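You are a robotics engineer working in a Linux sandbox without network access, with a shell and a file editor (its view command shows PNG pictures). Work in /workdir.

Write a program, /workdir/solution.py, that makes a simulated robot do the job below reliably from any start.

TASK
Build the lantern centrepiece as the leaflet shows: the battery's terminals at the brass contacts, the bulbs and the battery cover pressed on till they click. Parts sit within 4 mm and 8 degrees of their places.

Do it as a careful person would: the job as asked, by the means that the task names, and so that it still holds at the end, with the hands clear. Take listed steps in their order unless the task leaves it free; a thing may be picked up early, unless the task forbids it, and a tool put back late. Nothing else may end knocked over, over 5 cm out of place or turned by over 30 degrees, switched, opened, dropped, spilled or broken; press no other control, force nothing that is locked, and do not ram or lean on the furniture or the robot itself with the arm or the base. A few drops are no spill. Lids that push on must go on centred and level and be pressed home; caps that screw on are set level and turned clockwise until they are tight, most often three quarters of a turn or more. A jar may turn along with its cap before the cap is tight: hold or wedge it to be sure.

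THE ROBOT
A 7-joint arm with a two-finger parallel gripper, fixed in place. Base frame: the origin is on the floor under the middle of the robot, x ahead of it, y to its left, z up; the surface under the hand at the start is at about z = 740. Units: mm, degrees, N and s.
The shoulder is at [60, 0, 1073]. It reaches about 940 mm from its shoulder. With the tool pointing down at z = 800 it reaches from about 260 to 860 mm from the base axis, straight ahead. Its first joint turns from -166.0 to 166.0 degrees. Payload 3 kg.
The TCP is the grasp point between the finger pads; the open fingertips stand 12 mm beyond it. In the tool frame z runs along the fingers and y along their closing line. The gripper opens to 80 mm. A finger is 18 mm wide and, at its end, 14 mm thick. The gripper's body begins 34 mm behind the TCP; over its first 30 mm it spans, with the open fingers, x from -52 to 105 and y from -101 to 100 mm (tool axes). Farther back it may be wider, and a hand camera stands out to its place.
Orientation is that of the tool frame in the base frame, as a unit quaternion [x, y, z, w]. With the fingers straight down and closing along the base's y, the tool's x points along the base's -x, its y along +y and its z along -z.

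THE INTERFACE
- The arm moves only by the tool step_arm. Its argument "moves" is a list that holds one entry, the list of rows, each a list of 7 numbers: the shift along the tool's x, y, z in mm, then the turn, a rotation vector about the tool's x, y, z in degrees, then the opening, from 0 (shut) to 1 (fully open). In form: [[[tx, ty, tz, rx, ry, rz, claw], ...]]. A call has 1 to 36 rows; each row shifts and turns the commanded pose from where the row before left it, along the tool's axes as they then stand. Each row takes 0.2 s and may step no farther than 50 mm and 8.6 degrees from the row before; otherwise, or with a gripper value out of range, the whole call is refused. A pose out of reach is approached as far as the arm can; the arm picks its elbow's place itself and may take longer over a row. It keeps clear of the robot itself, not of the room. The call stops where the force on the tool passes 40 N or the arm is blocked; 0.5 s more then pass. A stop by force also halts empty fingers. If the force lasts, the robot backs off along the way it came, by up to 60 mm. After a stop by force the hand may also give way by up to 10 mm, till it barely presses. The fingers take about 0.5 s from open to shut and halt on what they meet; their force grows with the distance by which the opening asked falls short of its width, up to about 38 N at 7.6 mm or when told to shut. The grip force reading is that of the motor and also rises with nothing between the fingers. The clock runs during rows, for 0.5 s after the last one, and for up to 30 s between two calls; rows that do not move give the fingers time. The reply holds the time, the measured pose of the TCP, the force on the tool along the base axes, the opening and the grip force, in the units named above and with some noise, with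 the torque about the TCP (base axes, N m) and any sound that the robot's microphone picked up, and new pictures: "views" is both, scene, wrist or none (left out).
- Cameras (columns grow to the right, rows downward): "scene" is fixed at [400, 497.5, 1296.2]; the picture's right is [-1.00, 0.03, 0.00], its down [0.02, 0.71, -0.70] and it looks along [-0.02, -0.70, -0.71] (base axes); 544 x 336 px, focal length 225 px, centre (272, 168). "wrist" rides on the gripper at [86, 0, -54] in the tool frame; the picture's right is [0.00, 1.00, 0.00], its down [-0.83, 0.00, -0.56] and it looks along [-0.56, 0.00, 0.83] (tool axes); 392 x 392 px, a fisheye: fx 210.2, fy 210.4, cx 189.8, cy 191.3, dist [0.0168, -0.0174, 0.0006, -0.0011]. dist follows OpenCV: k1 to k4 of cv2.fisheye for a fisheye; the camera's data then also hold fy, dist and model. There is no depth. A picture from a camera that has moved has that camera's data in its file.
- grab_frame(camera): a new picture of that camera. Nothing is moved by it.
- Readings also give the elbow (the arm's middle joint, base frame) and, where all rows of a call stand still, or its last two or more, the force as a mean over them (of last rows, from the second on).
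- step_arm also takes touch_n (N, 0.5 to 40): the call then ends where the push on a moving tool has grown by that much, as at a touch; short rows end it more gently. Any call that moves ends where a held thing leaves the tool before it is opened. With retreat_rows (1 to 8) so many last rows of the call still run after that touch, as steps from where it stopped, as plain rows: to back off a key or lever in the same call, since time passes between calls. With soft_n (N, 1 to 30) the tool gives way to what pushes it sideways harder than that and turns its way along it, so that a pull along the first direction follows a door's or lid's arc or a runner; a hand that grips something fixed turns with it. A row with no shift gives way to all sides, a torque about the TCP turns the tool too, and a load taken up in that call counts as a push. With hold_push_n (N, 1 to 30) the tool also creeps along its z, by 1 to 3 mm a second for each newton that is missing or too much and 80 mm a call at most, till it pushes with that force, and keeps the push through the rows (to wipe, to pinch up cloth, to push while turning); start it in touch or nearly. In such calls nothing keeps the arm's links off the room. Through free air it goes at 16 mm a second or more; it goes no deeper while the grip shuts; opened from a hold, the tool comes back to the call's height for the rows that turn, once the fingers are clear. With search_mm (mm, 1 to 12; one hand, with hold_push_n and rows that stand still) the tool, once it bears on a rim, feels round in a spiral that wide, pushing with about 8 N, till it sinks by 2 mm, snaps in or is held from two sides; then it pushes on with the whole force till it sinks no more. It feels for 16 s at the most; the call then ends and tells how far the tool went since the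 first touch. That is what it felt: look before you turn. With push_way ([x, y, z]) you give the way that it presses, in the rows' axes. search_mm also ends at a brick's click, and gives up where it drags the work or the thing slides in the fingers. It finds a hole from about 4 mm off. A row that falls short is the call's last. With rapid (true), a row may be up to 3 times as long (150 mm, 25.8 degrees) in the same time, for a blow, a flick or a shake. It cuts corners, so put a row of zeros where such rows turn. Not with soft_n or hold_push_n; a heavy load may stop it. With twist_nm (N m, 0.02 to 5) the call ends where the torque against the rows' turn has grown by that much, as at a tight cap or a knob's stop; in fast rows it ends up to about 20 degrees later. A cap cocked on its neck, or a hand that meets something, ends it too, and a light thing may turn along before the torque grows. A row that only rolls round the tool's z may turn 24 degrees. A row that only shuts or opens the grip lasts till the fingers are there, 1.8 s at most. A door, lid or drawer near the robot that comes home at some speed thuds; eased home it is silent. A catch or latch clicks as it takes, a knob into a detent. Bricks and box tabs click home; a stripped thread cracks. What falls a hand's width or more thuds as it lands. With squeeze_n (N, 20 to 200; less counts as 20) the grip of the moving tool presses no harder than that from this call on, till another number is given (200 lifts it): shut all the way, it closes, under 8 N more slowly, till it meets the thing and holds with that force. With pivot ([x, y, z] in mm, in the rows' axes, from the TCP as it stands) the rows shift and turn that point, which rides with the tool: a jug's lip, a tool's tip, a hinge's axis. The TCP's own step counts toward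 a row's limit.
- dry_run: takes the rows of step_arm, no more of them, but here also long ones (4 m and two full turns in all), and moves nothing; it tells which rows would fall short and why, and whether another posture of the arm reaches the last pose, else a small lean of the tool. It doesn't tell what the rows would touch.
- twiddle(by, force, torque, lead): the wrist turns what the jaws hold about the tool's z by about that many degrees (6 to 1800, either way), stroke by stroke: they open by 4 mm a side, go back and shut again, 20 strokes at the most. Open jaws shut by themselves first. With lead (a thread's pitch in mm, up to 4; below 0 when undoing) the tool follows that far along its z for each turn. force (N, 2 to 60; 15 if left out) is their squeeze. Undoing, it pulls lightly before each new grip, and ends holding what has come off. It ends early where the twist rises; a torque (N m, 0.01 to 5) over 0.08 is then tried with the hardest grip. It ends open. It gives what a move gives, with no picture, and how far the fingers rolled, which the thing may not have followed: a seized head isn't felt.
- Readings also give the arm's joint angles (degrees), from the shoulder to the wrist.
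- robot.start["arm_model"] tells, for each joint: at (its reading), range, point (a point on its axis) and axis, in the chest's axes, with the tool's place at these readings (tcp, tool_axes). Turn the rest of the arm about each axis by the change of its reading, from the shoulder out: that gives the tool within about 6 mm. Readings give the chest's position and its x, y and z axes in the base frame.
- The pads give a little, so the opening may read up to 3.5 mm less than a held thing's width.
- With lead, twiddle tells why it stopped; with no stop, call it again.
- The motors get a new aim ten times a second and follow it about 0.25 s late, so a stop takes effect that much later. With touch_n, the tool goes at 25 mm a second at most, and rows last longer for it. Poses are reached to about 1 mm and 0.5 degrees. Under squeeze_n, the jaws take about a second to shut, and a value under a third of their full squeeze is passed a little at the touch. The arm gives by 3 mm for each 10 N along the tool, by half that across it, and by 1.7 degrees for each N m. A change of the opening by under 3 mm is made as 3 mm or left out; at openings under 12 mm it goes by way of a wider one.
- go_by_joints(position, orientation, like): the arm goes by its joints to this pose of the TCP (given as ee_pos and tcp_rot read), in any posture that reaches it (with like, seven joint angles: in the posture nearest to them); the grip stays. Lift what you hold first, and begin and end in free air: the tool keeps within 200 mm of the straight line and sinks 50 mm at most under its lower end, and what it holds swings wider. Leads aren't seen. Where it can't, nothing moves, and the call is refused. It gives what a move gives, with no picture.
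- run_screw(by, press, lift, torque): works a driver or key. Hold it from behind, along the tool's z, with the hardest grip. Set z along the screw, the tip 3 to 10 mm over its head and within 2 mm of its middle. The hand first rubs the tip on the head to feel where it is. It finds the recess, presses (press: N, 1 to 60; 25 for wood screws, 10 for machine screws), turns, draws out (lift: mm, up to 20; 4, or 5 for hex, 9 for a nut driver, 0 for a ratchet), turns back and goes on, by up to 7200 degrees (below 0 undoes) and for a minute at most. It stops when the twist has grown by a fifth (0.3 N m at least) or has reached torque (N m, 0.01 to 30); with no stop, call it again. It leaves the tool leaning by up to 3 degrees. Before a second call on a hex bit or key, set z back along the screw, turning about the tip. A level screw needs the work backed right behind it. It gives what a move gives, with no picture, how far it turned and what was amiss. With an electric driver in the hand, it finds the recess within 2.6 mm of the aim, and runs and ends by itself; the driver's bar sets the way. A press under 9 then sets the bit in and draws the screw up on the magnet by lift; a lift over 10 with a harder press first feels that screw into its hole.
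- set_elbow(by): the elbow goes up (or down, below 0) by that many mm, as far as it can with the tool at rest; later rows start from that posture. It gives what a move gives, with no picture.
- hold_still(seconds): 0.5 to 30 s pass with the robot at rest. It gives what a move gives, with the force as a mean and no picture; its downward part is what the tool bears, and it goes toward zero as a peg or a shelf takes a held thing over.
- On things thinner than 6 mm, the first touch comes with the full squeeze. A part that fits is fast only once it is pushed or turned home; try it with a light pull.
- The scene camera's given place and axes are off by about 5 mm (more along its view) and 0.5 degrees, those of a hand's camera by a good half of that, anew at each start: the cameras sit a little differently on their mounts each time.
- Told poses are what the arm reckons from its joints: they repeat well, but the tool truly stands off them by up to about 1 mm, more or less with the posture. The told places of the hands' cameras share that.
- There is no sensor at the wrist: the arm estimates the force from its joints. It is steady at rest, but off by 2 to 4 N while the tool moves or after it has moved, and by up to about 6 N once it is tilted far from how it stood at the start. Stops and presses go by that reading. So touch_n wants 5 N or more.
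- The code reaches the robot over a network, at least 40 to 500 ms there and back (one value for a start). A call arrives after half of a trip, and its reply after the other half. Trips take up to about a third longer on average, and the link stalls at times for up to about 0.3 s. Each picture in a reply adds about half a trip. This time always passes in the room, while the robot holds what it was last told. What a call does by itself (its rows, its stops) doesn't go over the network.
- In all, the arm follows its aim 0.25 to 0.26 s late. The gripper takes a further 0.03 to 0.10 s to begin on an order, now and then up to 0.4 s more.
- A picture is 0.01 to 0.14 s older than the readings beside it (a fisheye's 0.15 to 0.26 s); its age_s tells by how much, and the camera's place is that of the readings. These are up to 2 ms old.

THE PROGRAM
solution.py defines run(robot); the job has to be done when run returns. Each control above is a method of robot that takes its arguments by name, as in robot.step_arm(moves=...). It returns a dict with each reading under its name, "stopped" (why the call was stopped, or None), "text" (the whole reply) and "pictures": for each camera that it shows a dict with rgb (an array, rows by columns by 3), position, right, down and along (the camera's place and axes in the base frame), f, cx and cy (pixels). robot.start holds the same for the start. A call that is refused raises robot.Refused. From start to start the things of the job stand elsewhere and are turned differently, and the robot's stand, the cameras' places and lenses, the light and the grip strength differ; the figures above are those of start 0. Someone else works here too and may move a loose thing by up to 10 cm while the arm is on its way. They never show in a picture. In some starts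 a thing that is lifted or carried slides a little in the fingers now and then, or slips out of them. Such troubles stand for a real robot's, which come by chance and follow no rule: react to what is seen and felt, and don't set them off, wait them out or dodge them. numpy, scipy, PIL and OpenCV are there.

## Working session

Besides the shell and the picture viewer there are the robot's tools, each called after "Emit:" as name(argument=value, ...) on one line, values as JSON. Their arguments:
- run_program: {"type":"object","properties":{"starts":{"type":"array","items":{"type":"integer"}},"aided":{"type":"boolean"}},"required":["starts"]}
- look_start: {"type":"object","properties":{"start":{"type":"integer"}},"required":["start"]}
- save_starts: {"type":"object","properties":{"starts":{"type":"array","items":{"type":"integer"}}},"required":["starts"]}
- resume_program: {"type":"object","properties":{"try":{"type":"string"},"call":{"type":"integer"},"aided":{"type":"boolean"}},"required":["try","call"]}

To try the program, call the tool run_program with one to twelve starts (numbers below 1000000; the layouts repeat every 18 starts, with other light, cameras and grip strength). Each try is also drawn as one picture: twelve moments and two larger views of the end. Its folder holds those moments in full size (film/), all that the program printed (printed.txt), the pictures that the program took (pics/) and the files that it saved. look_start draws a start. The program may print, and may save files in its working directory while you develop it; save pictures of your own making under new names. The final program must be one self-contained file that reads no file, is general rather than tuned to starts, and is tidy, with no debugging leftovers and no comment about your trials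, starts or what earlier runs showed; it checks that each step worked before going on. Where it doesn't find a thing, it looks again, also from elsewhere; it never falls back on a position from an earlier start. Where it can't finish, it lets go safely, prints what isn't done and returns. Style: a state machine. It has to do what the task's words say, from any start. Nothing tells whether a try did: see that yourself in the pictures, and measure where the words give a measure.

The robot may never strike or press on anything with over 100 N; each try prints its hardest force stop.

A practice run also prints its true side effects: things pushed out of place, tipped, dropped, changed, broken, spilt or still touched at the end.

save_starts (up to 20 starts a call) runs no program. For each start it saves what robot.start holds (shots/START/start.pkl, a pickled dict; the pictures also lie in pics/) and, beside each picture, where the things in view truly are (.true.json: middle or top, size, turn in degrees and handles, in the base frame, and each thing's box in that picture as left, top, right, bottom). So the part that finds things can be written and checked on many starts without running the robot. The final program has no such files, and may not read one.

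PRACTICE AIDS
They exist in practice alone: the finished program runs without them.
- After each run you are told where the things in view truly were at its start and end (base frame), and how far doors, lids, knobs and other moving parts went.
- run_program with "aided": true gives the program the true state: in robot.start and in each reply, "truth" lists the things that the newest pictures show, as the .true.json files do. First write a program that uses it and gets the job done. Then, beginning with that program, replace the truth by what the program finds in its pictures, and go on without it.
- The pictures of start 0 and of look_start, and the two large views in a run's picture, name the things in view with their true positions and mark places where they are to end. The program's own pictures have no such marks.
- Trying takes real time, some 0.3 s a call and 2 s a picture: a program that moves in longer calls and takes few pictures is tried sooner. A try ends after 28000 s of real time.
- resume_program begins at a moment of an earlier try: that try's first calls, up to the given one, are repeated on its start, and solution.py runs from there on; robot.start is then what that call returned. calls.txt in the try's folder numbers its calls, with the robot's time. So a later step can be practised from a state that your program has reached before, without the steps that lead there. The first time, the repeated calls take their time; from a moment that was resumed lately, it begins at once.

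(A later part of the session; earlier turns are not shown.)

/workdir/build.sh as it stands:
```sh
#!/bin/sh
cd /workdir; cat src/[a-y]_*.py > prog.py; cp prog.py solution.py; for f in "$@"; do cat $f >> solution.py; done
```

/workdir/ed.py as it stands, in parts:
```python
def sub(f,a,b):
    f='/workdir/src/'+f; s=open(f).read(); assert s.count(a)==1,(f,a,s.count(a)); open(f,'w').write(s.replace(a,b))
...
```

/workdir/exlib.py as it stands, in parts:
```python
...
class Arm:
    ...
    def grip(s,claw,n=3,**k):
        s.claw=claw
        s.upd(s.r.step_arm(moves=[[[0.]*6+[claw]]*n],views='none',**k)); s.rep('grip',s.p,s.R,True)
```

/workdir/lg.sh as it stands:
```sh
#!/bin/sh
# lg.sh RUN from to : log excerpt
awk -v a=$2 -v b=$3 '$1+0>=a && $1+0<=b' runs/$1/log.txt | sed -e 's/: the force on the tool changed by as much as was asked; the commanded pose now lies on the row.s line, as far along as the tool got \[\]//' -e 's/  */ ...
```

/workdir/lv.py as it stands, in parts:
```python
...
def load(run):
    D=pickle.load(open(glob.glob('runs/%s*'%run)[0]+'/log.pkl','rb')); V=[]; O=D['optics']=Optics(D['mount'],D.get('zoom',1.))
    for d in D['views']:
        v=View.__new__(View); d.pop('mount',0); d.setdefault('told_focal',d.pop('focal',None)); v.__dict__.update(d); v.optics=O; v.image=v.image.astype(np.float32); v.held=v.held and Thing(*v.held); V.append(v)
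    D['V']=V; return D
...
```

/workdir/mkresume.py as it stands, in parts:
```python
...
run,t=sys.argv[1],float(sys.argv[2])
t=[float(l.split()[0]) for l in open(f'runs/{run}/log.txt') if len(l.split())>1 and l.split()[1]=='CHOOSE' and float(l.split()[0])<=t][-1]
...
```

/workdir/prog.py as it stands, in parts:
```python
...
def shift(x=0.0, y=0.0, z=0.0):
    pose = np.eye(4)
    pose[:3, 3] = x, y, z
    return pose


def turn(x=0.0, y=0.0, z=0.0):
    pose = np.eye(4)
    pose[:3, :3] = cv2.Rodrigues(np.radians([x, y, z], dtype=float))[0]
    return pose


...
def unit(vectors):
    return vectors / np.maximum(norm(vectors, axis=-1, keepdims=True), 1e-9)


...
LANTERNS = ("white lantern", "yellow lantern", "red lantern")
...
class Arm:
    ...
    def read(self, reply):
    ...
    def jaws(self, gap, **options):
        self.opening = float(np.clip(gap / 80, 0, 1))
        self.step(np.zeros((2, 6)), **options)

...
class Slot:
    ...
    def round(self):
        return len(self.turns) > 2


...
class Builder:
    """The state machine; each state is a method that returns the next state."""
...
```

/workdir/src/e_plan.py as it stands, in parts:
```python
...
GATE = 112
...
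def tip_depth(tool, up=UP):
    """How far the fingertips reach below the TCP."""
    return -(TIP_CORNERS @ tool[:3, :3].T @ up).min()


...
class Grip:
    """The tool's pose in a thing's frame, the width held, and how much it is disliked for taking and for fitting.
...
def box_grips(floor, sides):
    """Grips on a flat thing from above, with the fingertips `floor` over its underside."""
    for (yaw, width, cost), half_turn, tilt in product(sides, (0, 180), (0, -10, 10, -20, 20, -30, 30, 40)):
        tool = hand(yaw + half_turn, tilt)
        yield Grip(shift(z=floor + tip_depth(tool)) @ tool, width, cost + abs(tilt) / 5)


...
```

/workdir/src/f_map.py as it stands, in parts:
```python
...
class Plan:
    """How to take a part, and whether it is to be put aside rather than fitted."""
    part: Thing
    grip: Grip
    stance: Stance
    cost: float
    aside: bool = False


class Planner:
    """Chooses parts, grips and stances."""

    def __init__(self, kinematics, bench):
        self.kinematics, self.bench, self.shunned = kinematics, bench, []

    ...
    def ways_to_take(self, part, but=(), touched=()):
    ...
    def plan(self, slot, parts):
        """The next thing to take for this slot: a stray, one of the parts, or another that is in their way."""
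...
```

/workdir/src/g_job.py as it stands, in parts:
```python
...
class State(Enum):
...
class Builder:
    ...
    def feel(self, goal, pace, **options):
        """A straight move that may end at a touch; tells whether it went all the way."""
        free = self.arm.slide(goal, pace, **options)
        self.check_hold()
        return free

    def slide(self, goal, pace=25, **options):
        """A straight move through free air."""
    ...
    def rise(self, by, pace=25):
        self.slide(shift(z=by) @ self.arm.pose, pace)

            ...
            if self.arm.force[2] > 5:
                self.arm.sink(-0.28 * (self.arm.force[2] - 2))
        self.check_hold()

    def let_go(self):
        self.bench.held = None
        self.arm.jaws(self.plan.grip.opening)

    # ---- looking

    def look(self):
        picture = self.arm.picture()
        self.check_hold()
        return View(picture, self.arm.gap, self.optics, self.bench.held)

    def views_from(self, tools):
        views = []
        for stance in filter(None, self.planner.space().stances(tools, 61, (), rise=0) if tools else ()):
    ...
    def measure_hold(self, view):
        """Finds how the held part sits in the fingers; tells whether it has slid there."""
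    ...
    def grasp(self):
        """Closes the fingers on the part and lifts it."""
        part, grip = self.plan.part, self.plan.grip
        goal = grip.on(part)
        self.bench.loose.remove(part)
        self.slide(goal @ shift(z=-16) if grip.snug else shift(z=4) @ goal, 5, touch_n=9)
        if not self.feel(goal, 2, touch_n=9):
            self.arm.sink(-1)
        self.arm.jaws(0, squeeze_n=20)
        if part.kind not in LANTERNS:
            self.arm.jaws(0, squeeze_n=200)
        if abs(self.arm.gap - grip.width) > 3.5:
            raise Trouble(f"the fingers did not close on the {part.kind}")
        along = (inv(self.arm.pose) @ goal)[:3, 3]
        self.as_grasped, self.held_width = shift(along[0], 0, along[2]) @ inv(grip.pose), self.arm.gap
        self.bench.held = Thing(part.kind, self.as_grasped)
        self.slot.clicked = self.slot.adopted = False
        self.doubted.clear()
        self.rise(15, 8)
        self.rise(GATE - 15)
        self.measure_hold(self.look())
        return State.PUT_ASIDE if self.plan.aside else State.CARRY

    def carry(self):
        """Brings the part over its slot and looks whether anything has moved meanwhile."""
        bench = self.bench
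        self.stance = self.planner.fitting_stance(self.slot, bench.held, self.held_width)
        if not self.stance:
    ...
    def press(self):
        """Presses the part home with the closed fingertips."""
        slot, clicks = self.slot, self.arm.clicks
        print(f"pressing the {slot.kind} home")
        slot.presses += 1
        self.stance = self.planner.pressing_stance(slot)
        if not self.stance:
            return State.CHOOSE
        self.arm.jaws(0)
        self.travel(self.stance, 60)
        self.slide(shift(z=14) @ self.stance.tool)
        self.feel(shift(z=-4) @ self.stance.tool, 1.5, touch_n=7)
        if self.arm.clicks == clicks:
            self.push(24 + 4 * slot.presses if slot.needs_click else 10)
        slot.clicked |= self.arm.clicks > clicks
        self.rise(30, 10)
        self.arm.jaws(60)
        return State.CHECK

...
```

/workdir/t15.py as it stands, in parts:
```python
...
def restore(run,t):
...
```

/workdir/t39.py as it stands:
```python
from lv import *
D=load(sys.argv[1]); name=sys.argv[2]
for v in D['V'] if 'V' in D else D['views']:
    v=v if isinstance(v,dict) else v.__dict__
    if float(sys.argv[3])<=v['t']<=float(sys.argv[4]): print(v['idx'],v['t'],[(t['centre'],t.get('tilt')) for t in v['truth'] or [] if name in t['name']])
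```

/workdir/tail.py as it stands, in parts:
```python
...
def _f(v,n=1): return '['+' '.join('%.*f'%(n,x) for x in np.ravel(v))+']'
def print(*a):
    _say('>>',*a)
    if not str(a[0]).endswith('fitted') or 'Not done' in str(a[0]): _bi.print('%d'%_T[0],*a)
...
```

Emit:
run_program(starts=[95,97,98,99,100,101], aided=true)

```text
start 95: the program ran to its end; ended at 1395 s after 1104 calls; force stops 0; side effects: none; picture: runs/024_start95/film.png
truly, at the start (base frame, mm): oak centrepiece foot middle [541.0, 136.0, 754.0], turned -87.0 degrees; short stem middle [462.0, 404.0, 769.0], turned -8.0 degrees; small white lantern middle [560.0, -202.0, 763.0], turned 174.0 degrees; medium stem middle [556.0, 448.0, 781.0], turned -174.0 degrees; small yellow lantern middle [565.0, -99.0, 763.0], turned -108.0 degrees; long stem middle [799.0, 506.0, 794.0], turned 129.0 degrees; small red lantern middle [669.0, 12.0, 763.0], turned -177.0 degrees; medium stem middle [620.0, 551.0, 781.0], turned 11.0 degrees; small yellow lantern middle [806.0, -95.0, 763.0], turned -75.0 degrees; short stem middle [739.0, 285.0, 769.0], turned -43.0 degrees; small white lantern middle [652.0, -276.0, 763.0], turned -108.0 degrees; block battery middle [749.0, 16.0, 748.0], turned -17.0 degrees; lantern bulb middle [620.0, 383.0, 754.0], turned 91.0 degrees; lantern bulb middle [518.0, 517.0, 748.0], turned 12.0 degrees; lantern bulb middle [566.0, 627.0, 748.0], turned 85.0 degrees; lantern bulb middle [578.0, 372.0, 748.0], turned -176.0 degrees
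truly, at the end (base frame, mm): oak centrepiece foot middle [541.0, 136.0, 754.0], turned -87.0 degrees; short stem middle [580.0, -2.0, 777.0], turned -40.0 degrees; small white lantern middle [580.0, -3.0, 821.0], turned -123.0 degrees; medium stem middle [567.0, 208.0, 789.0], turned 167.0 degrees; small yellow lantern middle [576.0, 68.0, 846.0], turned -105.0 degrees; long stem middle [572.0, 137.0, 802.0], turned -67.0 degrees; small red lantern middle [572.0, 138.0, 871.0], turned 57.0 degrees; medium stem middle [576.0, 68.0, 789.0], turned -30.0 degrees; small yellow lantern middle [569.0, 207.0, 846.0], turned -39.0 degrees; short stem middle [563.0, 277.0, 777.0], turned -27.0 degrees; small white lantern middle [564.0, 277.0, 821.0], turned -45.0 degrees; battery cover middle [519.0, 135.0, 776.0], turned -86.0 degrees; stem holder middle [720.0, 460.0, 750.0], turned -90.0 degrees
122 grasp: the battery is no longer between the fingers
168 TEST DROP battery [519 135 789]
171 insert: the battery is no longer between the fingers
255 the battery lies in its place
280 TEST DROP cover [518 135 835]
283 carry: the cover is no longer between the fingers
403 cover put aside
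423 the cover is not where it was seen
810 bulb put aside
900 bulb put aside
981 bulb put aside
1141 TEST DROP yellow lantern [567 207 880]
1146 insert: the yellow lantern is no longer between the fingers
1227 the yellow lantern lies in its place
1251 TEST DROP yellow lantern [576 68 921]
1256 carry: the yellow lantern is no longer between the fingers
1338 the yellow lantern lies in its place
1394 The centrepiece is built.

start 97: the program ran to its end; ended at 1168 s after 968 calls; force stops 0; side effects: none; picture: runs/024_start97/film.png
truly, at the start (base frame, mm): oak centrepiece foot middle [570.0, 73.0, 754.0], turned 99.0 degrees; short stem middle [665.0, 502.0, 769.0], turned -10.0 degrees; small white lantern middle [782.0, -257.0, 763.0], turned -103.0 degrees; medium stem middle [661.0, 450.0, 781.0], turned -25.0 degrees; small yellow lantern middle [541.0, -187.0, 763.0], turned -22.0 degrees; long stem middle [476.0, 307.0, 794.0], turned -30.0 degrees; small red lantern middle [666.0, -169.0, 763.0], turned -157.0 degrees; medium stem middle [650.0, 300.0, 781.0], turned -151.0 degrees; small yellow lantern middle [825.0, -133.0, 763.0], turned -133.0 degrees; short stem middle [724.0, 59.0, 769.0], turned 104.0 degrees; small white lantern middle [616.0, -328.0, 763.0], turned 31.0 degrees; block battery middle [720.0, -2.0, 748.0], turned 3.0 degrees; lantern bulb middle [571.0, 372.0, 748.0], turned -170.0 degrees; lantern bulb middle [646.0, 348.0, 748.0], turned 2.0 degrees; lantern bulb middle [567.0, 416.0, 748.0], turned 35.0 degrees; lantern bulb middle [702.0, 357.0, 748.0], turned 93.0 degrees
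truly, at the end (base frame, mm): oak centrepiece foot middle [571.0, 73.0, 754.0], turned 99.0 degrees; small white lantern middle [519.0, 207.0, 821.0], turned -49.0 degrees; medium stem middle [551.0, -1.0, 789.0], turned -64.0 degrees; small yellow lantern middle [552.0, 0.0, 846.0], turned 19.0 degrees; long stem middle [541.0, 68.0, 802.0], turned -63.0 degrees; small red lantern middle [541.0, 69.0, 871.0], turned -103.0 degrees; small yellow lantern middle [530.0, 137.0, 846.0], turned -76.0 degrees; short stem middle [562.0, -70.0, 777.0], turned 92.0 degrees; small white lantern middle [563.0, -71.0, 821.0], turned 104.0 degrees; lantern bulb middle [530.0, 137.0, 838.0], turned -165.0 degrees; battery cover middle [593.0, 76.0, 776.0], turned 99.0 degrees; stem holder middle [770.0, 410.0, 750.0], turned -90.0 degrees
120 TEST DROP battery [720 -2 871]
123 grasp: the battery is no longer between the fingers
178 the cover is not where it was seen
447 bulb put aside
529 bulb put aside
548 TEST DROP bulb [565 416 868]
551 grasp: the bulb is no longer between the fingers
638 TEST DROP bulb [559 2 890]
640 carry: the bulb is no longer between the fingers
773 TEST DROP bulb [701 358 865]
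775 grasp: the bulb is no longer between the fingers
823 bulb put aside
899 bulb put aside
916 TEST DROP bulb [538 373 868]
919 grasp: the bulb is no longer between the fingers
1168 The centrepiece is built.

start 98: the program ran to its end; ended at 2553 s after 1919 calls; force stops 0; side effects: lights bulb3 on the floor; picture: runs/024_start98/film.png
truly, at the start (base frame, mm): oak centrepiece foot middle [531.0, 134.0, 754.0], turned 3.0 degrees; short stem middle [627.0, 384.0, 769.0], turned 35.0 degrees; small white lantern middle [628.0, -196.0, 763.0], turned 162.0 degrees; medium stem middle [565.0, 505.0, 781.0], turned -154.0 degrees; small yellow lantern middle [499.0, -47.0, 763.0], turned 137.0 degrees; long stem middle [854.0, 377.0, 794.0], turned -32.0 degrees; small red lantern middle [642.0, -40.0, 763.0], turned -163.0 degrees; medium stem middle [648.0, 558.0, 781.0], turned 123.0 degrees; small yellow lantern middle [758.0, -169.0, 763.0], turned -174.0 degrees; short stem middle [687.0, 377.0, 769.0], turned 83.0 degrees; small white lantern middle [484.0, -173.0, 763.0], turned -13.0 degrees; block battery middle [733.0, -11.0, 748.0], turned -74.0 degrees; lantern bulb middle [557.0, 311.0, 748.0], turned 111.0 degrees; lantern bulb middle [398.0, 321.0, 748.0], turned 12.0 degrees; lantern bulb middle [411.0, 550.0, 748.0], turned -109.0 degrees; lantern bulb middle [547.0, 437.0, 748.0], turned -35.0 degrees
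truly, at the end (base frame, mm): oak centrepiece foot middle [531.0, 134.0, 754.0], turned 3.0 degrees; short stem middle [390.0, 157.0, 777.0], turned 54.0 degrees; small white lantern middle [628.0, -196.0, 763.0], turned 162.0 degrees; medium stem middle [459.0, 160.0, 789.0], turned -177.0 degrees; small yellow lantern middle [499.0, -47.0, 763.0], turned 137.0 degrees; long stem middle [529.0, 165.0, 802.0], turned 148.0 degrees; small red lantern middle [642.0, -40.0, 763.0], turned -163.0 degrees; medium stem middle [599.0, 169.0, 789.0], turned 115.0 degrees; small yellow lantern middle [758.0, -169.0, 763.0], turned -174.0 degrees; short stem middle [669.0, 172.0, 777.0], turned 69.0 degrees; small white lantern middle [484.0, -173.0, 763.0], turned -13.0 degrees; lantern bulb middle [459.0, 160.0, 838.0], turned -101.0 degrees; lantern bulb middle [669.0, 172.0, 813.0], turned -43.0 degrees; lantern bulb middle [390.0, 157.0, 813.0], turned 110.0 degrees; lantern bulb middle [599.0, 169.0, 838.0], turned 89.0 degrees; battery cover middle [533.0, 111.0, 776.0], turned -177.0 degrees
138 TEST DROP battery [532 110 846]
141 carry: the battery is no longer between the fingers
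231 the battery lies in its place
255 TEST DROP cover [759 219 874]
258 grasp: the cover is no longer between the fingers
745 carry: the bulb is no longer between the fingers
2552 Not done: bulb not fitted, white lantern not fitted, white lantern not fitted, yellow lantern not fitted, yellow lantern not fitted, red lantern not fitted

start 99: the program ran to its end; ended at 1566 s after 1116 calls; force stops 0; side effects: none; picture: runs/024_start99/film.png
truly, at the start (base frame, mm): oak centrepiece foot middle [467.0, 41.0, 754.0], turned -115.0 degrees; short stem middle [645.0, 99.0, 769.0], turned -17.0 degrees; small white lantern middle [715.0, -272.0, 763.0], turned 109.0 degrees; medium stem middle [770.0, 164.0, 781.0], turned -29.0 degrees; small yellow lantern middle [480.0, -207.0, 763.0], turned -51.0 degrees; long stem middle [642.0, 449.0, 794.0], turned -3.0 degrees; small red lantern middle [733.0, -149.0, 763.0], turned -167.0 degrees; medium stem middle [718.0, 544.0, 781.0], turned 51.0 degrees; small yellow lantern middle [863.0, -209.0, 763.0], turned 139.0 degrees; short stem middle [667.0, 284.0, 769.0], turned 23.0 degrees; small white lantern middle [716.0, -363.0, 763.0], turned -170.0 degrees; block battery middle [782.0, 23.0, 748.0], turned 178.0 degrees; lantern bulb middle [472.0, 325.0, 748.0], turned 107.0 degrees; lantern bulb middle [601.0, 395.0, 748.0], turned -3.0 degrees; lantern bulb middle [552.0, 530.0, 748.0], turned 108.0 degrees; lantern bulb middle [639.0, 354.0, 748.0], turned -143.0 degrees
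truly, at the end (base frame, mm): oak centrepiece foot middle [467.0, 41.0, 754.0], turned -115.0 degrees; short stem middle [435.0, -99.0, 777.0], turned -67.0 degrees; small white lantern middle [556.0, 152.0, 821.0], turned 110.0 degrees; medium stem middle [525.0, 91.0, 789.0], turned -42.0 degrees; small yellow lantern middle [525.0, 91.0, 846.0], turned 5.0 degrees; long stem middle [495.0, 28.0, 802.0], turned -39.0 degrees; small red lantern middle [496.0, 28.0, 871.0], turned -146.0 degrees; medium stem middle [465.0, -35.0, 789.0], turned -155.0 degrees; small yellow lantern middle [466.0, -36.0, 846.0], turned -92.0 degrees; short stem middle [555.0, 154.0, 777.0], turned 19.0 degrees; small white lantern middle [436.0, -98.0, 821.0], turned -136.0 degrees; battery cover middle [447.0, 51.0, 776.0], turned 65.0 degrees
133 TEST DROP battery [782 24 868]
136 grasp: the battery is no longer between the fingers
166 the battery is not where it was seen
217 battery put aside
264 battery put aside
341 TEST DROP cover [447 50 834]
344 carry: the cover is no longer between the fingers
484 cover put aside
795 TEST DROP bulb [563 157 834]
798 insert: the bulb is no longer between the fingers
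898 the bulb lies in its place
902 pressing the bulb home
1010 TEST DROP bulb [534 89 858]
1013 insert: the bulb is no longer between the fingers
1109 the bulb lies in its place
1113 pressing the bulb home
1221 the bulb has slid in the fingers
1276 TEST DROP white lantern [554 154 854]
1281 insert: the white lantern is no longer between the fingers
1375 the white lantern lies in its place
1565 The centrepiece is built.

start 100: the program ran to its end; ended at 1516 s after 1173 calls; force stops 0; side effects: none; picture: runs/024_start100/film.png
truly, at the start (base frame, mm): oak centrepiece foot middle [613.0, 98.0, 754.0], turned -91.0 degrees; short stem middle [700.0, 518.0, 769.0], turned -4.0 degrees; small white lantern middle [740.0, -250.0, 763.0], turned -68.0 degrees; medium stem middle [822.0, 256.0, 781.0], turned -25.0 degrees; small yellow lantern middle [607.0, -178.0, 763.0], turned 69.0 degrees; long stem middle [589.0, 578.0, 794.0], turned -7.0 degrees; small red lantern middle [796.0, -104.0, 763.0], turned -78.0 degrees; medium stem middle [557.0, 383.0, 781.0], turned -7.0 degrees; small yellow lantern middle [842.0, -232.0, 763.0], turned -73.0 degrees; short stem middle [701.0, 466.0, 769.0], turned -34.0 degrees; small white lantern middle [524.0, -285.0, 763.0], turned -69.0 degrees; block battery middle [807.0, -8.0, 748.0], turned 155.0 degrees; lantern bulb middle [475.0, 230.0, 748.0], turned -142.0 degrees; lantern bulb middle [501.0, 333.0, 748.0], turned -70.0 degrees; lantern bulb middle [550.0, 435.0, 748.0], turned 170.0 degrees; lantern bulb middle [598.0, 317.0, 748.0], turned -1.0 degrees
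truly, at the end (base frame, mm): oak centrepiece foot middle [613.0, 98.0, 754.0], turned -91.0 degrees; short stem middle [647.0, 237.0, 777.0], turned 5.0 degrees; small white lantern middle [640.0, -43.0, 821.0], turned -25.0 degrees; medium stem middle [642.0, 27.0, 789.0], turned -50.0 degrees; small yellow lantern middle [646.0, 167.0, 846.0], turned 111.0 degrees; long stem middle [643.0, 97.0, 802.0], turned -35.0 degrees; small red lantern middle [645.0, 96.0, 871.0], turned -36.0 degrees; medium stem middle [645.0, 167.0, 789.0], turned -32.0 degrees; small yellow lantern middle [642.0, 27.0, 846.0], turned -2.0 degrees; short stem middle [640.0, -43.0, 777.0], turned -16.0 degrees; small white lantern middle [647.0, 238.0, 821.0], turned 0.0 degrees; battery cover middle [591.0, 98.0, 776.0], turned -91.0 degrees; stem holder middle [770.0, 410.0, 750.0], turned -90.0 degrees; leaflet middle [960.0, 193.0, 873.0], turned -89.0 degrees
132 TEST DROP battery [590 98 849]
134 carry: the battery is no longer between the fingers
220 the battery lies in its place
240 TEST DROP cover [768 162 872]
242 grasp: the cover is no longer between the fingers
294 medium stem put aside
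334 cover put aside
410 TEST DROP short stem [647 236 858]
413 carry: the short stem is no longer between the fingers
544 short stem put aside
629 short stem put aside
631 approach: no free way for the arm
891 TEST DROP bulb [646 -49 866]
894 carry: the bulb is no longer between the fingers
1024 bulb put aside
1122 bulb put aside
1264 bulb put aside
1515 The centrepiece is built.

start 101: the program ran to its end; ended at 861 s after 782 calls; force stops 0; side effects: none; picture: runs/024_start101/film.png
truly, at the start (base frame, mm): oak centrepiece foot middle [517.0, 85.0, 754.0], turned -95.0 degrees; short stem middle [520.0, 457.0, 769.0], turned -120.0 degrees; small white lantern middle [706.0, -314.0, 763.0], turned 63.0 degrees; medium stem middle [664.0, 534.0, 781.0], turned -33.0 degrees; small yellow lantern middle [573.0, -144.0, 763.0], turned 47.0 degrees; long stem middle [458.0, 526.0, 794.0], turned -16.0 degrees; small red lantern middle [722.0, -184.0, 763.0], turned -117.0 degrees; medium stem middle [791.0, 293.0, 781.0], turned -59.0 degrees; small yellow lantern middle [829.0, -177.0, 763.0], turned 132.0 degrees; short stem middle [741.0, 564.0, 769.0], turned 78.0 degrees; small white lantern middle [571.0, -251.0, 763.0], turned 101.0 degrees; block battery middle [697.0, 87.0, 748.0], turned -21.0 degrees; lantern bulb middle [563.0, 310.0, 748.0], turned -175.0 degrees; lantern bulb middle [492.0, 307.0, 748.0], turned 2.0 degrees; lantern bulb middle [576.0, 471.0, 748.0], turned -28.0 degrees; lantern bulb middle [612.0, 336.0, 748.0], turned -25.0 degrees
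truly, at the end (base frame, mm): oak centrepiece foot middle [517.0, 85.0, 754.0], turned -95.0 degrees; short stem middle [520.0, 457.0, 769.0], turned -120.0 degrees; small white lantern middle [706.0, -314.0, 763.0], turned 63.0 degrees; medium stem middle [664.0, 534.0, 781.0], turned -33.0 degrees; small yellow lantern middle [573.0, -144.0, 763.0], turned 47.0 degrees; long stem middle [458.0, 526.0, 794.0], turned -16.0 degrees; small red lantern middle [722.0, -184.0, 763.0], turned -117.0 degrees; medium stem middle [791.0, 293.0, 781.0], turned -59.0 degrees; small yellow lantern middle [829.0, -177.0, 763.0], turned 132.0 degrees; short stem middle [741.0, 564.0, 769.0], turned 78.0 degrees; small white lantern middle [571.0, -251.0, 763.0], turned 101.0 degrees; block battery middle [603.0, 91.0, 748.0], turned -58.0 degrees; lantern bulb middle [563.0, 310.0, 748.0], turned -175.0 degrees; lantern bulb middle [492.0, 307.0, 748.0], turned 2.0 degrees; lantern bulb middle [576.0, 471.0, 748.0], turned -28.0 degrees; lantern bulb middle [612.0, 336.0, 748.0], turned -25.0 degrees
122 TEST DROP battery [603 92 860]
124 carry: the battery is no longer between the fingers
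860 Not done: battery not fitted, cover not fitted, short stem not fitted, short stem not fitted, medium stem not fitted, medium stem not fitted, long stem not fitted, bulb not fitted, bulb not fitted, bulb not fitted, bulb not fitted, bulb not fitted, white lantern not fitted, white lantern not fitted, yellow lantern not fitted, yellow lantern not fitted, red lantern not fitted
```

```bash
cd /workdir && export OMP_NUM_THREADS=1 OPENBLAS_NUM_THREADS=1; ./lg.sh 024_start101 120 330 700 | grep -v "loc " | sed 's/ [a-z ]*\(stem\|lantern\|bulb\)\[[^]]*\]//g' | cut -c1-220| head -20; python t39.py 024_start101 battery 124 140; ./lg.sh 024_start98 715 760 200 | grep -v "loc "| cut -c1-200; python t39.py 024_start98 bulb 720 765 | cut -c1-250
```

```text
 120.3 hold battery [23] [-0.18 -0.12 -0.07 0.01 0.03 -0.03] sup 0.78 gap 25.3
 120.3 CARRY call 59 battery
 122.3 >> TEST DROP battery [603 92 860]
 123.3 ! None ['heard: thud'] [602.9 91.7 859.4] F [-0.1 -0.2 0.3] gap 39.4
 124.5 >> carry: the battery is no longer between the fingers
 124.5 RECOVER call 62 battery
 127.3 SEARCH call 64 battery
 137.6 map foot[517 86 755] leaflet[945 90 871] holder[720 361 751] cover[779 168 753] battery[602 93 749] missing {}
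 137.6 CHOOSE call 70 battery
 137.6 SEARCH call 70 battery
 194.3 map foot[517 86 755] leaflet[945 90 871] holder[720 361 751] cover[779 168 753] battery[602 93 749] missing {}
 194.3 cpu 3
 194.3 CHOOSE call 107 battery
 194.3 SEARCH call 107 battery
 249.3 map foot[517 86 755] leaflet[945 90 871] holder[720 361 751] cover[779 168 753] battery[602 93 749] missing {}
 249.3 cpu 3
 249.3 CHOOSE call 142 battery
 249.3 SEARCH call 142 battery
 304.5 map foot[517 86 755] leaflet[945 90 871] holder[720 361 751] cover[779 168 753] battery[602 93 749] missing {}
 304.5 cpu 3
24 131.9 [([603.0, 91.0, 748.0], 0)]
25 134.3 [([603.0, 91.0, 748.0], 0)]
26 137.6 [([603.0, 91.0, 748.0], 0)]
 715.5 >> bulb fitted
 715.5 CHOOSE call 407 bulb
 715.5 plan bulb [544 440 748] cost 8 tilt 40 
 715.5 APPROACH call 407 bulb
 728.2 GRASP call 413 bulb
 739.1 hold bulb [107] [0.28 0.06 0.59 -0.01 0.03 0] sup 0.18 gap 13.5
 739.1 CARRY call 420 bulb
 745.0 ! the held thing left the tool; the commanded pose is now the measured one ['heard: thud'] [583.4 235.3 898.7] F [0.4 -3.4 -2.3] gap 0.0
 745.0 >> carry: the bulb is no longer between the fingers
 745.0 RECOVER call 422 bulb
 746.4 ! None ['heard: thud'] [581.8 238.4 898.3] F [0.0 -1.4 -1.6] gap 34.0
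 747.7 SEARCH call 424 bulb
105 725.2 [([459.0, 160.0, 838.0], 0), ([390.0, 157.0, 813.0], 0), ([547.0, 437.0, 748.0], 93), ([616.0, 475.0, 748.0], 93)]
106 728.2 [([547.0, 437.0, 748.0], 93), ([616.0, 475.0, 748.0], 93)]
107 739.1 [([459.0, 160.0, 838.0], 0), ([390.0, 157.0, 813.0], 0), ([545.0, 438.0, 856.0], 86), ([616.0, 475.0, 748.0], 93)]
108 753.0 [([459.0, 160.0, 838.0], 0), ([669.0, 172.0, 813.0], 0), ([390.0, 157.0, 813.0], 0), ([616.0, 475.0, 748.0], 93)]
109 755.9 [([459.0, 160.0, 838.0], 0), ([390.0, 157.0, 813.0], 0), ([616.0, 475.0, 748.0], 93)]
110 758.6 [([459.0, 160.0, 838.0], 0), ([669.0, 172.0, 813.0], 0), ([390.0, 157.0, 813.0], 0)]
```

```bash
cd /workdir && export OMP_NUM_THREADS=1 OPENBLAS_NUM_THREADS=1; cat > t45.py <<'E'
import pickle,glob,sys,numpy as np,re,collections
# gap history per hold and first support
rows=collections.defaultdict(list)
for f in sorted(sum((glob.glob('runs/%s*/log.pkl'%p) for p in sys.argv[1:]),[])):
    L=pickle.load(open(f,'rb'))['log']; txt=open(f[:-3]+'txt').read()
    drops=[float(l.split()[0]) for l in txt.splitlines() if 'TEST DROP' in l]
    st=[e for e in L if e[0]=='state']; arm=[e for e in L if e[0]=='arm']
    for i,e in enumerate(st):
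        if e[2]=='approach' and i+1<len(st):
            t0=e[1]; A=[a for a in arm if a[1]>t0][:40]
            z=[a[2][2,3] for a in A]; k=next((j for j in range(1,len(A)) if z[j]-z[j-1]>8),None)
            H=[h for h in L if h[0]=='hold' and t0<h[1]<t0+18]
            if k is None or A[k][1]-t0>12 or st[i+1][2] not in('grasp','recover') or any(0<d-t0<16 for d in drops): continue
            g=[a[4] for a in A[k-1:k+4]]
            kind=H[0][2] if H else '?'; sup=H[0][6] if H else -1
            rows[kind].append((sup,g[0]-g[3]))
            if sup<.42 or g[0]-g[3]>.55: print(f[5:-8],'%.0f'%t0,kind,'sup %.2f'%sup,g)
for k,v in rows.items():
    v=np.array(v); print(k,len(v),np.percentile(v[:,0],[1,5,50]).round(2),np.percentile(v[:,1],[50,95,99]).round(2))
E
python t45.py 012 013 014 015 016 017 018 019 02
```

```text
012_start40 953 white lantern sup 0.35 [50.2, 50.2, 50.0, 50.2, 50.0]
012_start42 983 yellow lantern sup 0.37 [50.6, 50.6, 50.6, 50.6, 50.6]
013_start43 115 battery sup 0.19 [47.0, 47.0, 47.0, 47.0, 47.0]
014_start64 483 bulb sup 0.19 [15.4, 15.0, 15.0, 15.0, 15.0]
014_start66 763 white lantern sup 0.47 [49.6, 48.9, 48.9, 48.9, 48.9]
014_start67 108 battery sup 0.36 [44.4, 44.4, 44.4, 44.4, 44.4]
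014_start68 275 short stem sup 0.36 [26.9, 26.9, 26.9, 26.9, 26.9]
014_start68 967 white lantern sup 0.38 [49.6, 49.6, 49.6, 49.6, 49.6]
014_start68 1041 yellow lantern sup 0.41 [49.3, 49.3, 49.3, 49.3, 49.3]
014_start68 1079 red lantern sup 0.40 [50.7, 50.7, 50.7, 50.7, 50.7]
014_start70 136 ? sup -1.00 [25.3, 25.3, 0.0, 44.9, 44.9]
016_start68 469 bulb sup 0.21 [15.6, 15.6, 15.6, 15.6, 15.6]
016_start68 555 bulb sup 0.16 [15.3, 15.3, 15.3, 15.3, 15.3]
019_start68 701 white lantern sup 0.37 [51.3, 51.3, 51.3, 51.3, 51.3]
019_start73 772 white lantern sup 0.17 [51.2, 51.2, 51.2, 51.2, 51.2]
019_start73 812 yellow lantern sup 0.22 [49.6, 49.6, 49.6, 49.6, 49.6]
019_start73 904 yellow lantern sup 0.24 [51.2, 51.2, 51.2, 51.2, 51.2]
019_start74 837 white lantern sup 0.30 [50.2, 50.0, 50.0, 50.0, 50.0]
019_start75 762 white lantern sup 0.69 [48.8, 48.2, 48.2, 48.1, 48.1]
020_start76 925 white lantern sup 0.31 [51.2, 51.2, 51.2, 51.2, 51.2]
020_start78 694 white lantern sup 0.37 [51.1, 51.1, 51.1, 51.1, 51.1]
020_start78 776 yellow lantern sup 0.25 [50.5, 50.5, 50.5, 50.5, 50.5]
020_start79 795 white lantern sup 0.60 [50.0, 49.3, 49.3, 49.3, 49.3]
020_start83 845 white lantern sup 0.66 [50.3, 49.6, 49.6, 49.6, 49.3]
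020_start84 785 white lantern sup 0.56 [49.9, 49.1, 49.1, 49.1, 49.1]
020_start85 928 white lantern sup 0.59 [49.9, 48.8, 48.8, 48.8, 48.8]
020_start86 773 white lantern sup 0.35 [51.0, 50.8, 50.8, 50.8, 50.8]
021_start70 948 white lantern sup 0.32 [50.4, 50.4, 50.4, 50.4, 50.4]
021_start70 997 yellow lantern sup 0.25 [49.9, 49.9, 49.9, 49.9, 49.9]
023_start90 318 battery sup 0.26 [43.9, 43.9, 43.9, 43.9, 43.9]
023_start92 118 battery sup 0.36 [25.6, 25.6, 25.6, 25.6, 25.6]
023_start92 1219 bulb sup 0.19 [15.1, 15.1, 15.1, 15.1, 15.1]
023_start92 1300 ? sup -1.00 [34.6, 34.6, 34.6, 34.6, 34.6]
023_start92 1326 ? sup -1.00 [34.6, 34.6, 34.6, 34.6, 34.6]
023_start95 263 ? sup -1.00 [65.9, 65.9, 65.9, 65.9, 65.9]
023_start95 310 ? sup -1.00 [65.9, 65.9, 65.9, 65.9, 65.9]
023_start95 340 ? sup -1.00 [66.2, 66.2, 66.2, 66.2, 66.2]
023_start95 397 ? sup -1.00 [65.9, 65.9, 65.9, 65.9, 65.9]
023_start95 427 ? sup -1.00 [65.9, 65.9, 65.9, 65.9, 65.9]
023_start95 456 ? sup -1.00 [66.2, 66.2, 66.2, 66.2, 66.2]
023_start95 515 ? sup -1.00 [66.2, 66.2, 66.2, 66.2, 66.2]
023_start96 110 ? sup -1.00 [47.1, 47.1, 0.0, 65.7, 65.7]
023_start96 746 medium stem sup 0.24 [26.6, 26.6, 26.6, 26.6, 26.6]
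024_start100 520 short stem sup 0.23 [26.9, 26.9, 26.1, 26.1, 25.7]
024_start95 114 ? sup -1.00 [25.2, 25.2, 0.0, 45.0, 45.0]
024_start97 1020 white lantern sup 0.16 [48.1, 48.1, 48.1, 48.1, 48.1]
024_start97 1096 yellow lantern sup 0.24 [49.4, 49.4, 49.4, 49.4, 49.4]
024_start98 728 bulb sup 0.18 [14.5, 14.5, 13.5, 13.5, 13.5]
battery 48 [0.22 0.36 0.72] [0. 0. 0.]
cover 52 [0.57 0.63 0.8 ] [0. 0. 0.]
short stem 86 [0.34 0.63 0.77] [0.   0.   0.21]
medium stem 91 [0.55 0.65 0.79] [0.  0.  0.4]
long stem 44 [0.66 0.67 0.82] [0.   0.   0.11]
bulb 257 [0.19 0.57 0.73] [0.   0.   0.34]
white lantern 82 [0.17 0.32 0.61] [0.   0.7  0.86]
yellow lantern 74 [0.23 0.25 0.65] [0.  0.4 0.5]
red lantern 36 [0.44 0.53 0.67] [0.   0.32 0.4 ]
? 12 [-1. -1. -1.] [0. 0. 0.]
```

```bash
cd /workdir && cat > e1.py <<'E'
from ed import *
sub('e_plan.py','''        yield Grip(shift(z=floor + tip_depth(tool)) @ tool, width, cost + abs(tilt) / 5)
''','''        tool = shift(z=floor + tip_depth(tool)) @ tool
        yield Grip(tool, width, cost + abs(tilt) / 5)
        for askew in (-30, -15, 15, 30) if tilt in (0, 20) else ():
            yield Grip(tool, width, cost + abs(tilt) / 5 + 15 + abs(askew) / 3, np.inf, askew)
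''')
sub('f_map.py','''    aside: bool = False

''','''    aside: bool = False

    @property
    def rough(self):
        """Whether it is uncertain how the part will lie once it is put aside."""
        return self.part.stray or self.grip.askew != 0 or self.grip.set_down is not None

''')
sub('g_job.py','''        if abs(self.arm.gap - grip.width) > 3.5:
''','''        if not -3.5 < self.arm.gap - grip.width < (16 if self.plan.rough else 3.5):
''')
sub('g_job.py','''        self.as_grasped, self.held_width = shift(along[0], 0, along[2]) @ inv(grip.pose), self.arm.gap
''','''        self.as_grasped = shift(along[0], 0, along[2]) @ inv(grip.pose)
        self.held_width = min(self.arm.gap, grip.width + 1)
''')
sub('g_job.py','''        self.measure_hold(self.look())
        return State.PUT_ASIDE if''','''        self.measure_hold(self.look())
        if self.arm.gap < self.held_width - 0.7 and part.kind not in LANTERNS and not self.plan.rough:
            print(f"the {part.kind} is working loose")
            self.set_down(goal)
            self.suspect_spot = part.centre
            return State.SEARCH
        return State.PUT_ASIDE if''')
sub('g_job.py','''        self.slide(shift(z=14) @ self.stance.tool)
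        self.feel(shift(z=-3) @ self.stance.tool, 1, touch_n=6)
        self.let_go()
        self.rise(40, 10)
        self.rise(GATE - 40)
        print(f"{part.kind} put aside")
        if tilt is not None or self.plan.part.stray:
''','''        self.set_down(self.stance.tool)
        print(f"{part.kind} put aside")
        if self.plan.rough:
''')
sub('g_job.py','''    # ---- looking
''','''    def set_down(self, tool):
        """Lowers the held part toward this pose of the tool till it touches, lets go and rises."""
        self.slide(shift(z=18) @ tool)
        self.feel(shift(z=-3) @ tool, 1, touch_n=6)
        self.let_go()
        self.rise(40, 10)
        self.rise(GATE - 40)

    # ---- looking
''')
E
python e1.py && ./build.sh tail.py drop.py && export OMP_NUM_THREADS=1 OPENBLAS_NUM_THREADS=1 && cat > t46.py <<'E'
from t15 import *
b,D=restore('024_start101',140); B=b.bench
t0=time.time(); p=b.planner.plan(b.slot,[t for t in B.loose if t.kind=='battery']); print(p and (p.cost,p.aside,p.grip.askew,p.grip.width),time.time()-t0)
# coverage: battery beside the foot at any yaw
bat=[t for t in B.loose if t.kind=='battery'][0]
for side in (1,-1):
  for gap in (0.5,6):
    out=[]
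    for yaw in range(0,180,15):
        r=22*abs(np.sin(np.radians(yaw)))+12.5*abs(np.cos(np.radians(yaw)))
        bat.pose=B.foot.pose@shift(20,side*(57.4+r+gap))@turn(z=yaw)
        w=b.planner.ways_to_take(bat); out.append('%d:%s'%(yaw,'%.0f/%d'%(w[0].cost,w[0].grip.askew) if w else None))
    print(side,gap,*out)
E
python t46.py; cat mkresume.py | head -30
```

```text
(np.float64(47.815238470064116), True, -30, 47) 2.4970076084136963
1 0.5 0:19/0 15:30/-15 30:31/-30 45:39/30 60:25/30 75:14/0 90:2/0 105:16/0 120:25/-30 135:40/-30 150:31/30 165:30/15
1 6 0:9/0 15:24/-15 30:28/-30 45:31/30 60:24/0 75:6/0 90:0/0 105:7/0 120:23/0 135:32/-30 150:28/30 165:24/15
-1 0.5 0:22/0 15:32/-15 30:33/-30 45:51/30 60:29/30 75:22/0 90:5/0 105:20/0 120:29/-30 135:45/-30 150:33/30 165:32/15
-1 6 0:12/0 15:28/-15 30:32/-30 45:37/30 60:29/30 75:12/0 90:4/0 105:10/0 120:29/-15 135:36/-30 150:32/30 165:28/15
"""mkresume.py RUN t : writes resume.py, a dev tail that takes up the map of that run at its last CHOOSE before t"""
from t15 import *
import re,base64
run,t=sys.argv[1],float(sys.argv[2])
t=[float(l.split()[0]) for l in open(f'runs/{run}/log.txt') if len(l.split())>1 and l.split()[1]=='CHOOSE' and float(l.split()[0])<=t][-1]
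b,D=restore(run,t+.01); B=b.bench; s=int(run.split('start')[1]); S=pickle.load(open(f'shots/{s%18}/start.pkl','rb')); S={k:S[k] for k in('arm_model','chest position','chest axes')}
P=lambda x:(x.kind,x.pose.tolist())
st=dict(start=S,mount=D['mount'].tolist(),zoom=float(D.get('zoom',1)),table=float(B.table),white=B.white.tolist(),ground=B.ground.tolist(),foot=P(B.foot),leaflet=P(B.leaflet),loose=[P(x) for x in B.loose],slots=[q.part and P(q.part) for q in B.slots])
open('resume.py','w').write('\n_ST=%r\n'%st+'''
_init=Builder.__init__
def _i(self,robot):
    robot.start.update(_ST['start']); _init(self,robot); B=self.bench; T=lambda w:Thing(w[0],np.array(w[1]))
    self.optics=Optics(np.array(_ST['mount']),_ST['zoom']); B.table=_ST['table']; B.white=np.array(_ST['white']); B.ground=np.array(_ST['ground'])
    B.foot,B.leaflet,B.loose=T(_ST['foot']),T(_ST['leaflet']),[T(w) for w in _ST['loose']]; self.arm.opening=self.arm.gap/80
    for q,w in zip(B.slots,_ST['slots']): q.part=w and T(w); q.clicked=bool(w)
Builder.__init__=_i
Builder.survey=lambda self:State.CHOOSE
''')
L=[l for l in open(f'runs/{run}/calls.txt')]; print(t); print(''.join([l[:100].rstrip()+'\n' for l in L if re.search(r'\b%d\.\d\b'%int(t),l[:40])]))
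```

```bash
cd /workdir && export OMP_NUM_THREADS=1 OPENBLAS_NUM_THREADS=1 && cat > drop2.py <<'E'

# ======== development: let go of battery and cover on the way, several times; stop after the cover ========
_D=dict(rng=None,left=None,seen=Counter())
_g=Builder.grasp
def _grasp(self):
    if _D['rng'] is None: _D['rng']=np.random.default_rng(int(self.arm.robot.start['pictures']['wrist']['rgb'].astype(int).sum()))
    k=self.plan.part.kind; r=_D['rng']
    _D['left']=int(r.choice([1,1,2,2,3])) if k==self.slot.kind and _D['seen'][k]<3 and not self.plan.aside else None
    return _g(self)
Builder.grasp=_grasp
_ch=Builder.check_hold
def _check(self):
    if self.bench.held and _D['left'] is not None and self.arm.pose[2,3]>self.bench.table+95:
        _D['left']-=1
        if _D['left']<=0:
            _D['left']=None; _D['seen'][self.bench.held.kind]+=1; r=_D['rng']; P=self.arm.pose.copy()
            print('TEST DROP',self.bench.held.kind,_f(P[:3,3],0))
            d=(unit(self.bench.foot.centre-P[:3,3])*[1,1,0]*r.uniform(8,28)+[0,0,4])@P[:3,:3]; w=[r.uniform(-5,5),r.uniform(-5,5),0]; o=(self.arm.gap+12)/80
            self.arm.read(self.arm.robot.step_arm(moves=[[[*map(float,d),*w,float(c)] for c in (0,o,o,o)]],views='none')); self.arm.jaws(0)
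    _ch(self)
Builder.check_hold=_check
_ins=Builder.try_to_seat
def _seat(self,*a):
    _D['left']=None; return _ins(self,*a)
Builder.try_to_seat=_seat
_cho=Builder.choose
def _choose(self):
    if self.bench.slots[1].part: del self.bench.slots[2:]; return State.DONE
    if self.slot: self.slot.tries=min(self.slot.tries,max(2,self.slot.tries-_D['seen'].pop('x',0)))
    return _cho(self)
Builder.choose=_choose
E
./build.sh tail.py drop2.py; (timeout 550 python t10.py 2>&1 | cut -c1-200 | tail -40)
```

```text
0 16s INSPECT ASIDE(bulb r659 t-15 c27>3) ASIDE(bulb r820 t15 c29>3)
1 24s INSPECT battery:20/20!15 ASIDE(yellow lantern r892 t-35 c62>15)
2 21s INSPECT ASIDE(medium stem r735 t0 c17>0) white lantern:-22/-22!25 yellow lantern:0/0!14
3 26s INSPECT ASIDE(medium stem r740 t0 c34>0) ASIDE(short stem r804 t-12 c22>0) ASIDE(bulb r514 t0 c20>12) ASIDE(bulb r643 t15 c22>3)
4 16s INSPECT white lantern:-22/-22!26 yellow lantern:0/0!14
5 17s INSPECT bulb:-22/68!16 ASIDE(bulb r754 t0 c20>3) ASIDE(bulb r637 t30 c23>5) ASIDE(bulb r805 t30 c24>3)
6 16s INSPECT white lantern:-12/-12!25 yellow lantern:-12/-12!17
8 17s INSPECT 
7 20s INSPECT ASIDE(bulb r681 t28 c19>10) ASIDE(bulb r632 t0 c20>10) ASIDE(bulb r734 t0 c20>3) ASIDE(bulb r817 t-28 c35>3)
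9 15s INSPECT 
10 17s INSPECT bulb:37/-53!15 ASIDE(bulb r623 t0 c20>3)
12 17s INSPECT bulb:28/-62!17 ASIDE(bulb r457 t-15 c27>3)
11 30s INSPECT ASIDE(medium stem r806 t-12 c39>0) short stem:-42/-42!25 ASIDE(bulb r529 t0 c23>3) ASIDE(bulb r590 t30 c23>3)
13 24s INSPECT battery:10/10!21 ASIDE(long stem r673 t0 c31>0) short stem:-32/-32!17 bulb:-12/78!14 bulb:0/90!16 ASIDE(bulb r790 t15 c23>3)
14 17s INSPECT bulb:0/90!20 white lantern:-12/-12!18
15 18s INSPECT bulb:0/90!16 white lantern:-12/-12!18
16 17s INSPECT ASIDE(bulb r788 t15 c22>3) ASIDE(bulb r792 t0 c34>3)
17 27s INSPECT medium stem:47/47!31 ASIDE(bulb r742 t0 c20>5) ASIDE(bulb r843 t45 c57>14) NOROUTE yellow lantern:22/22!15
```

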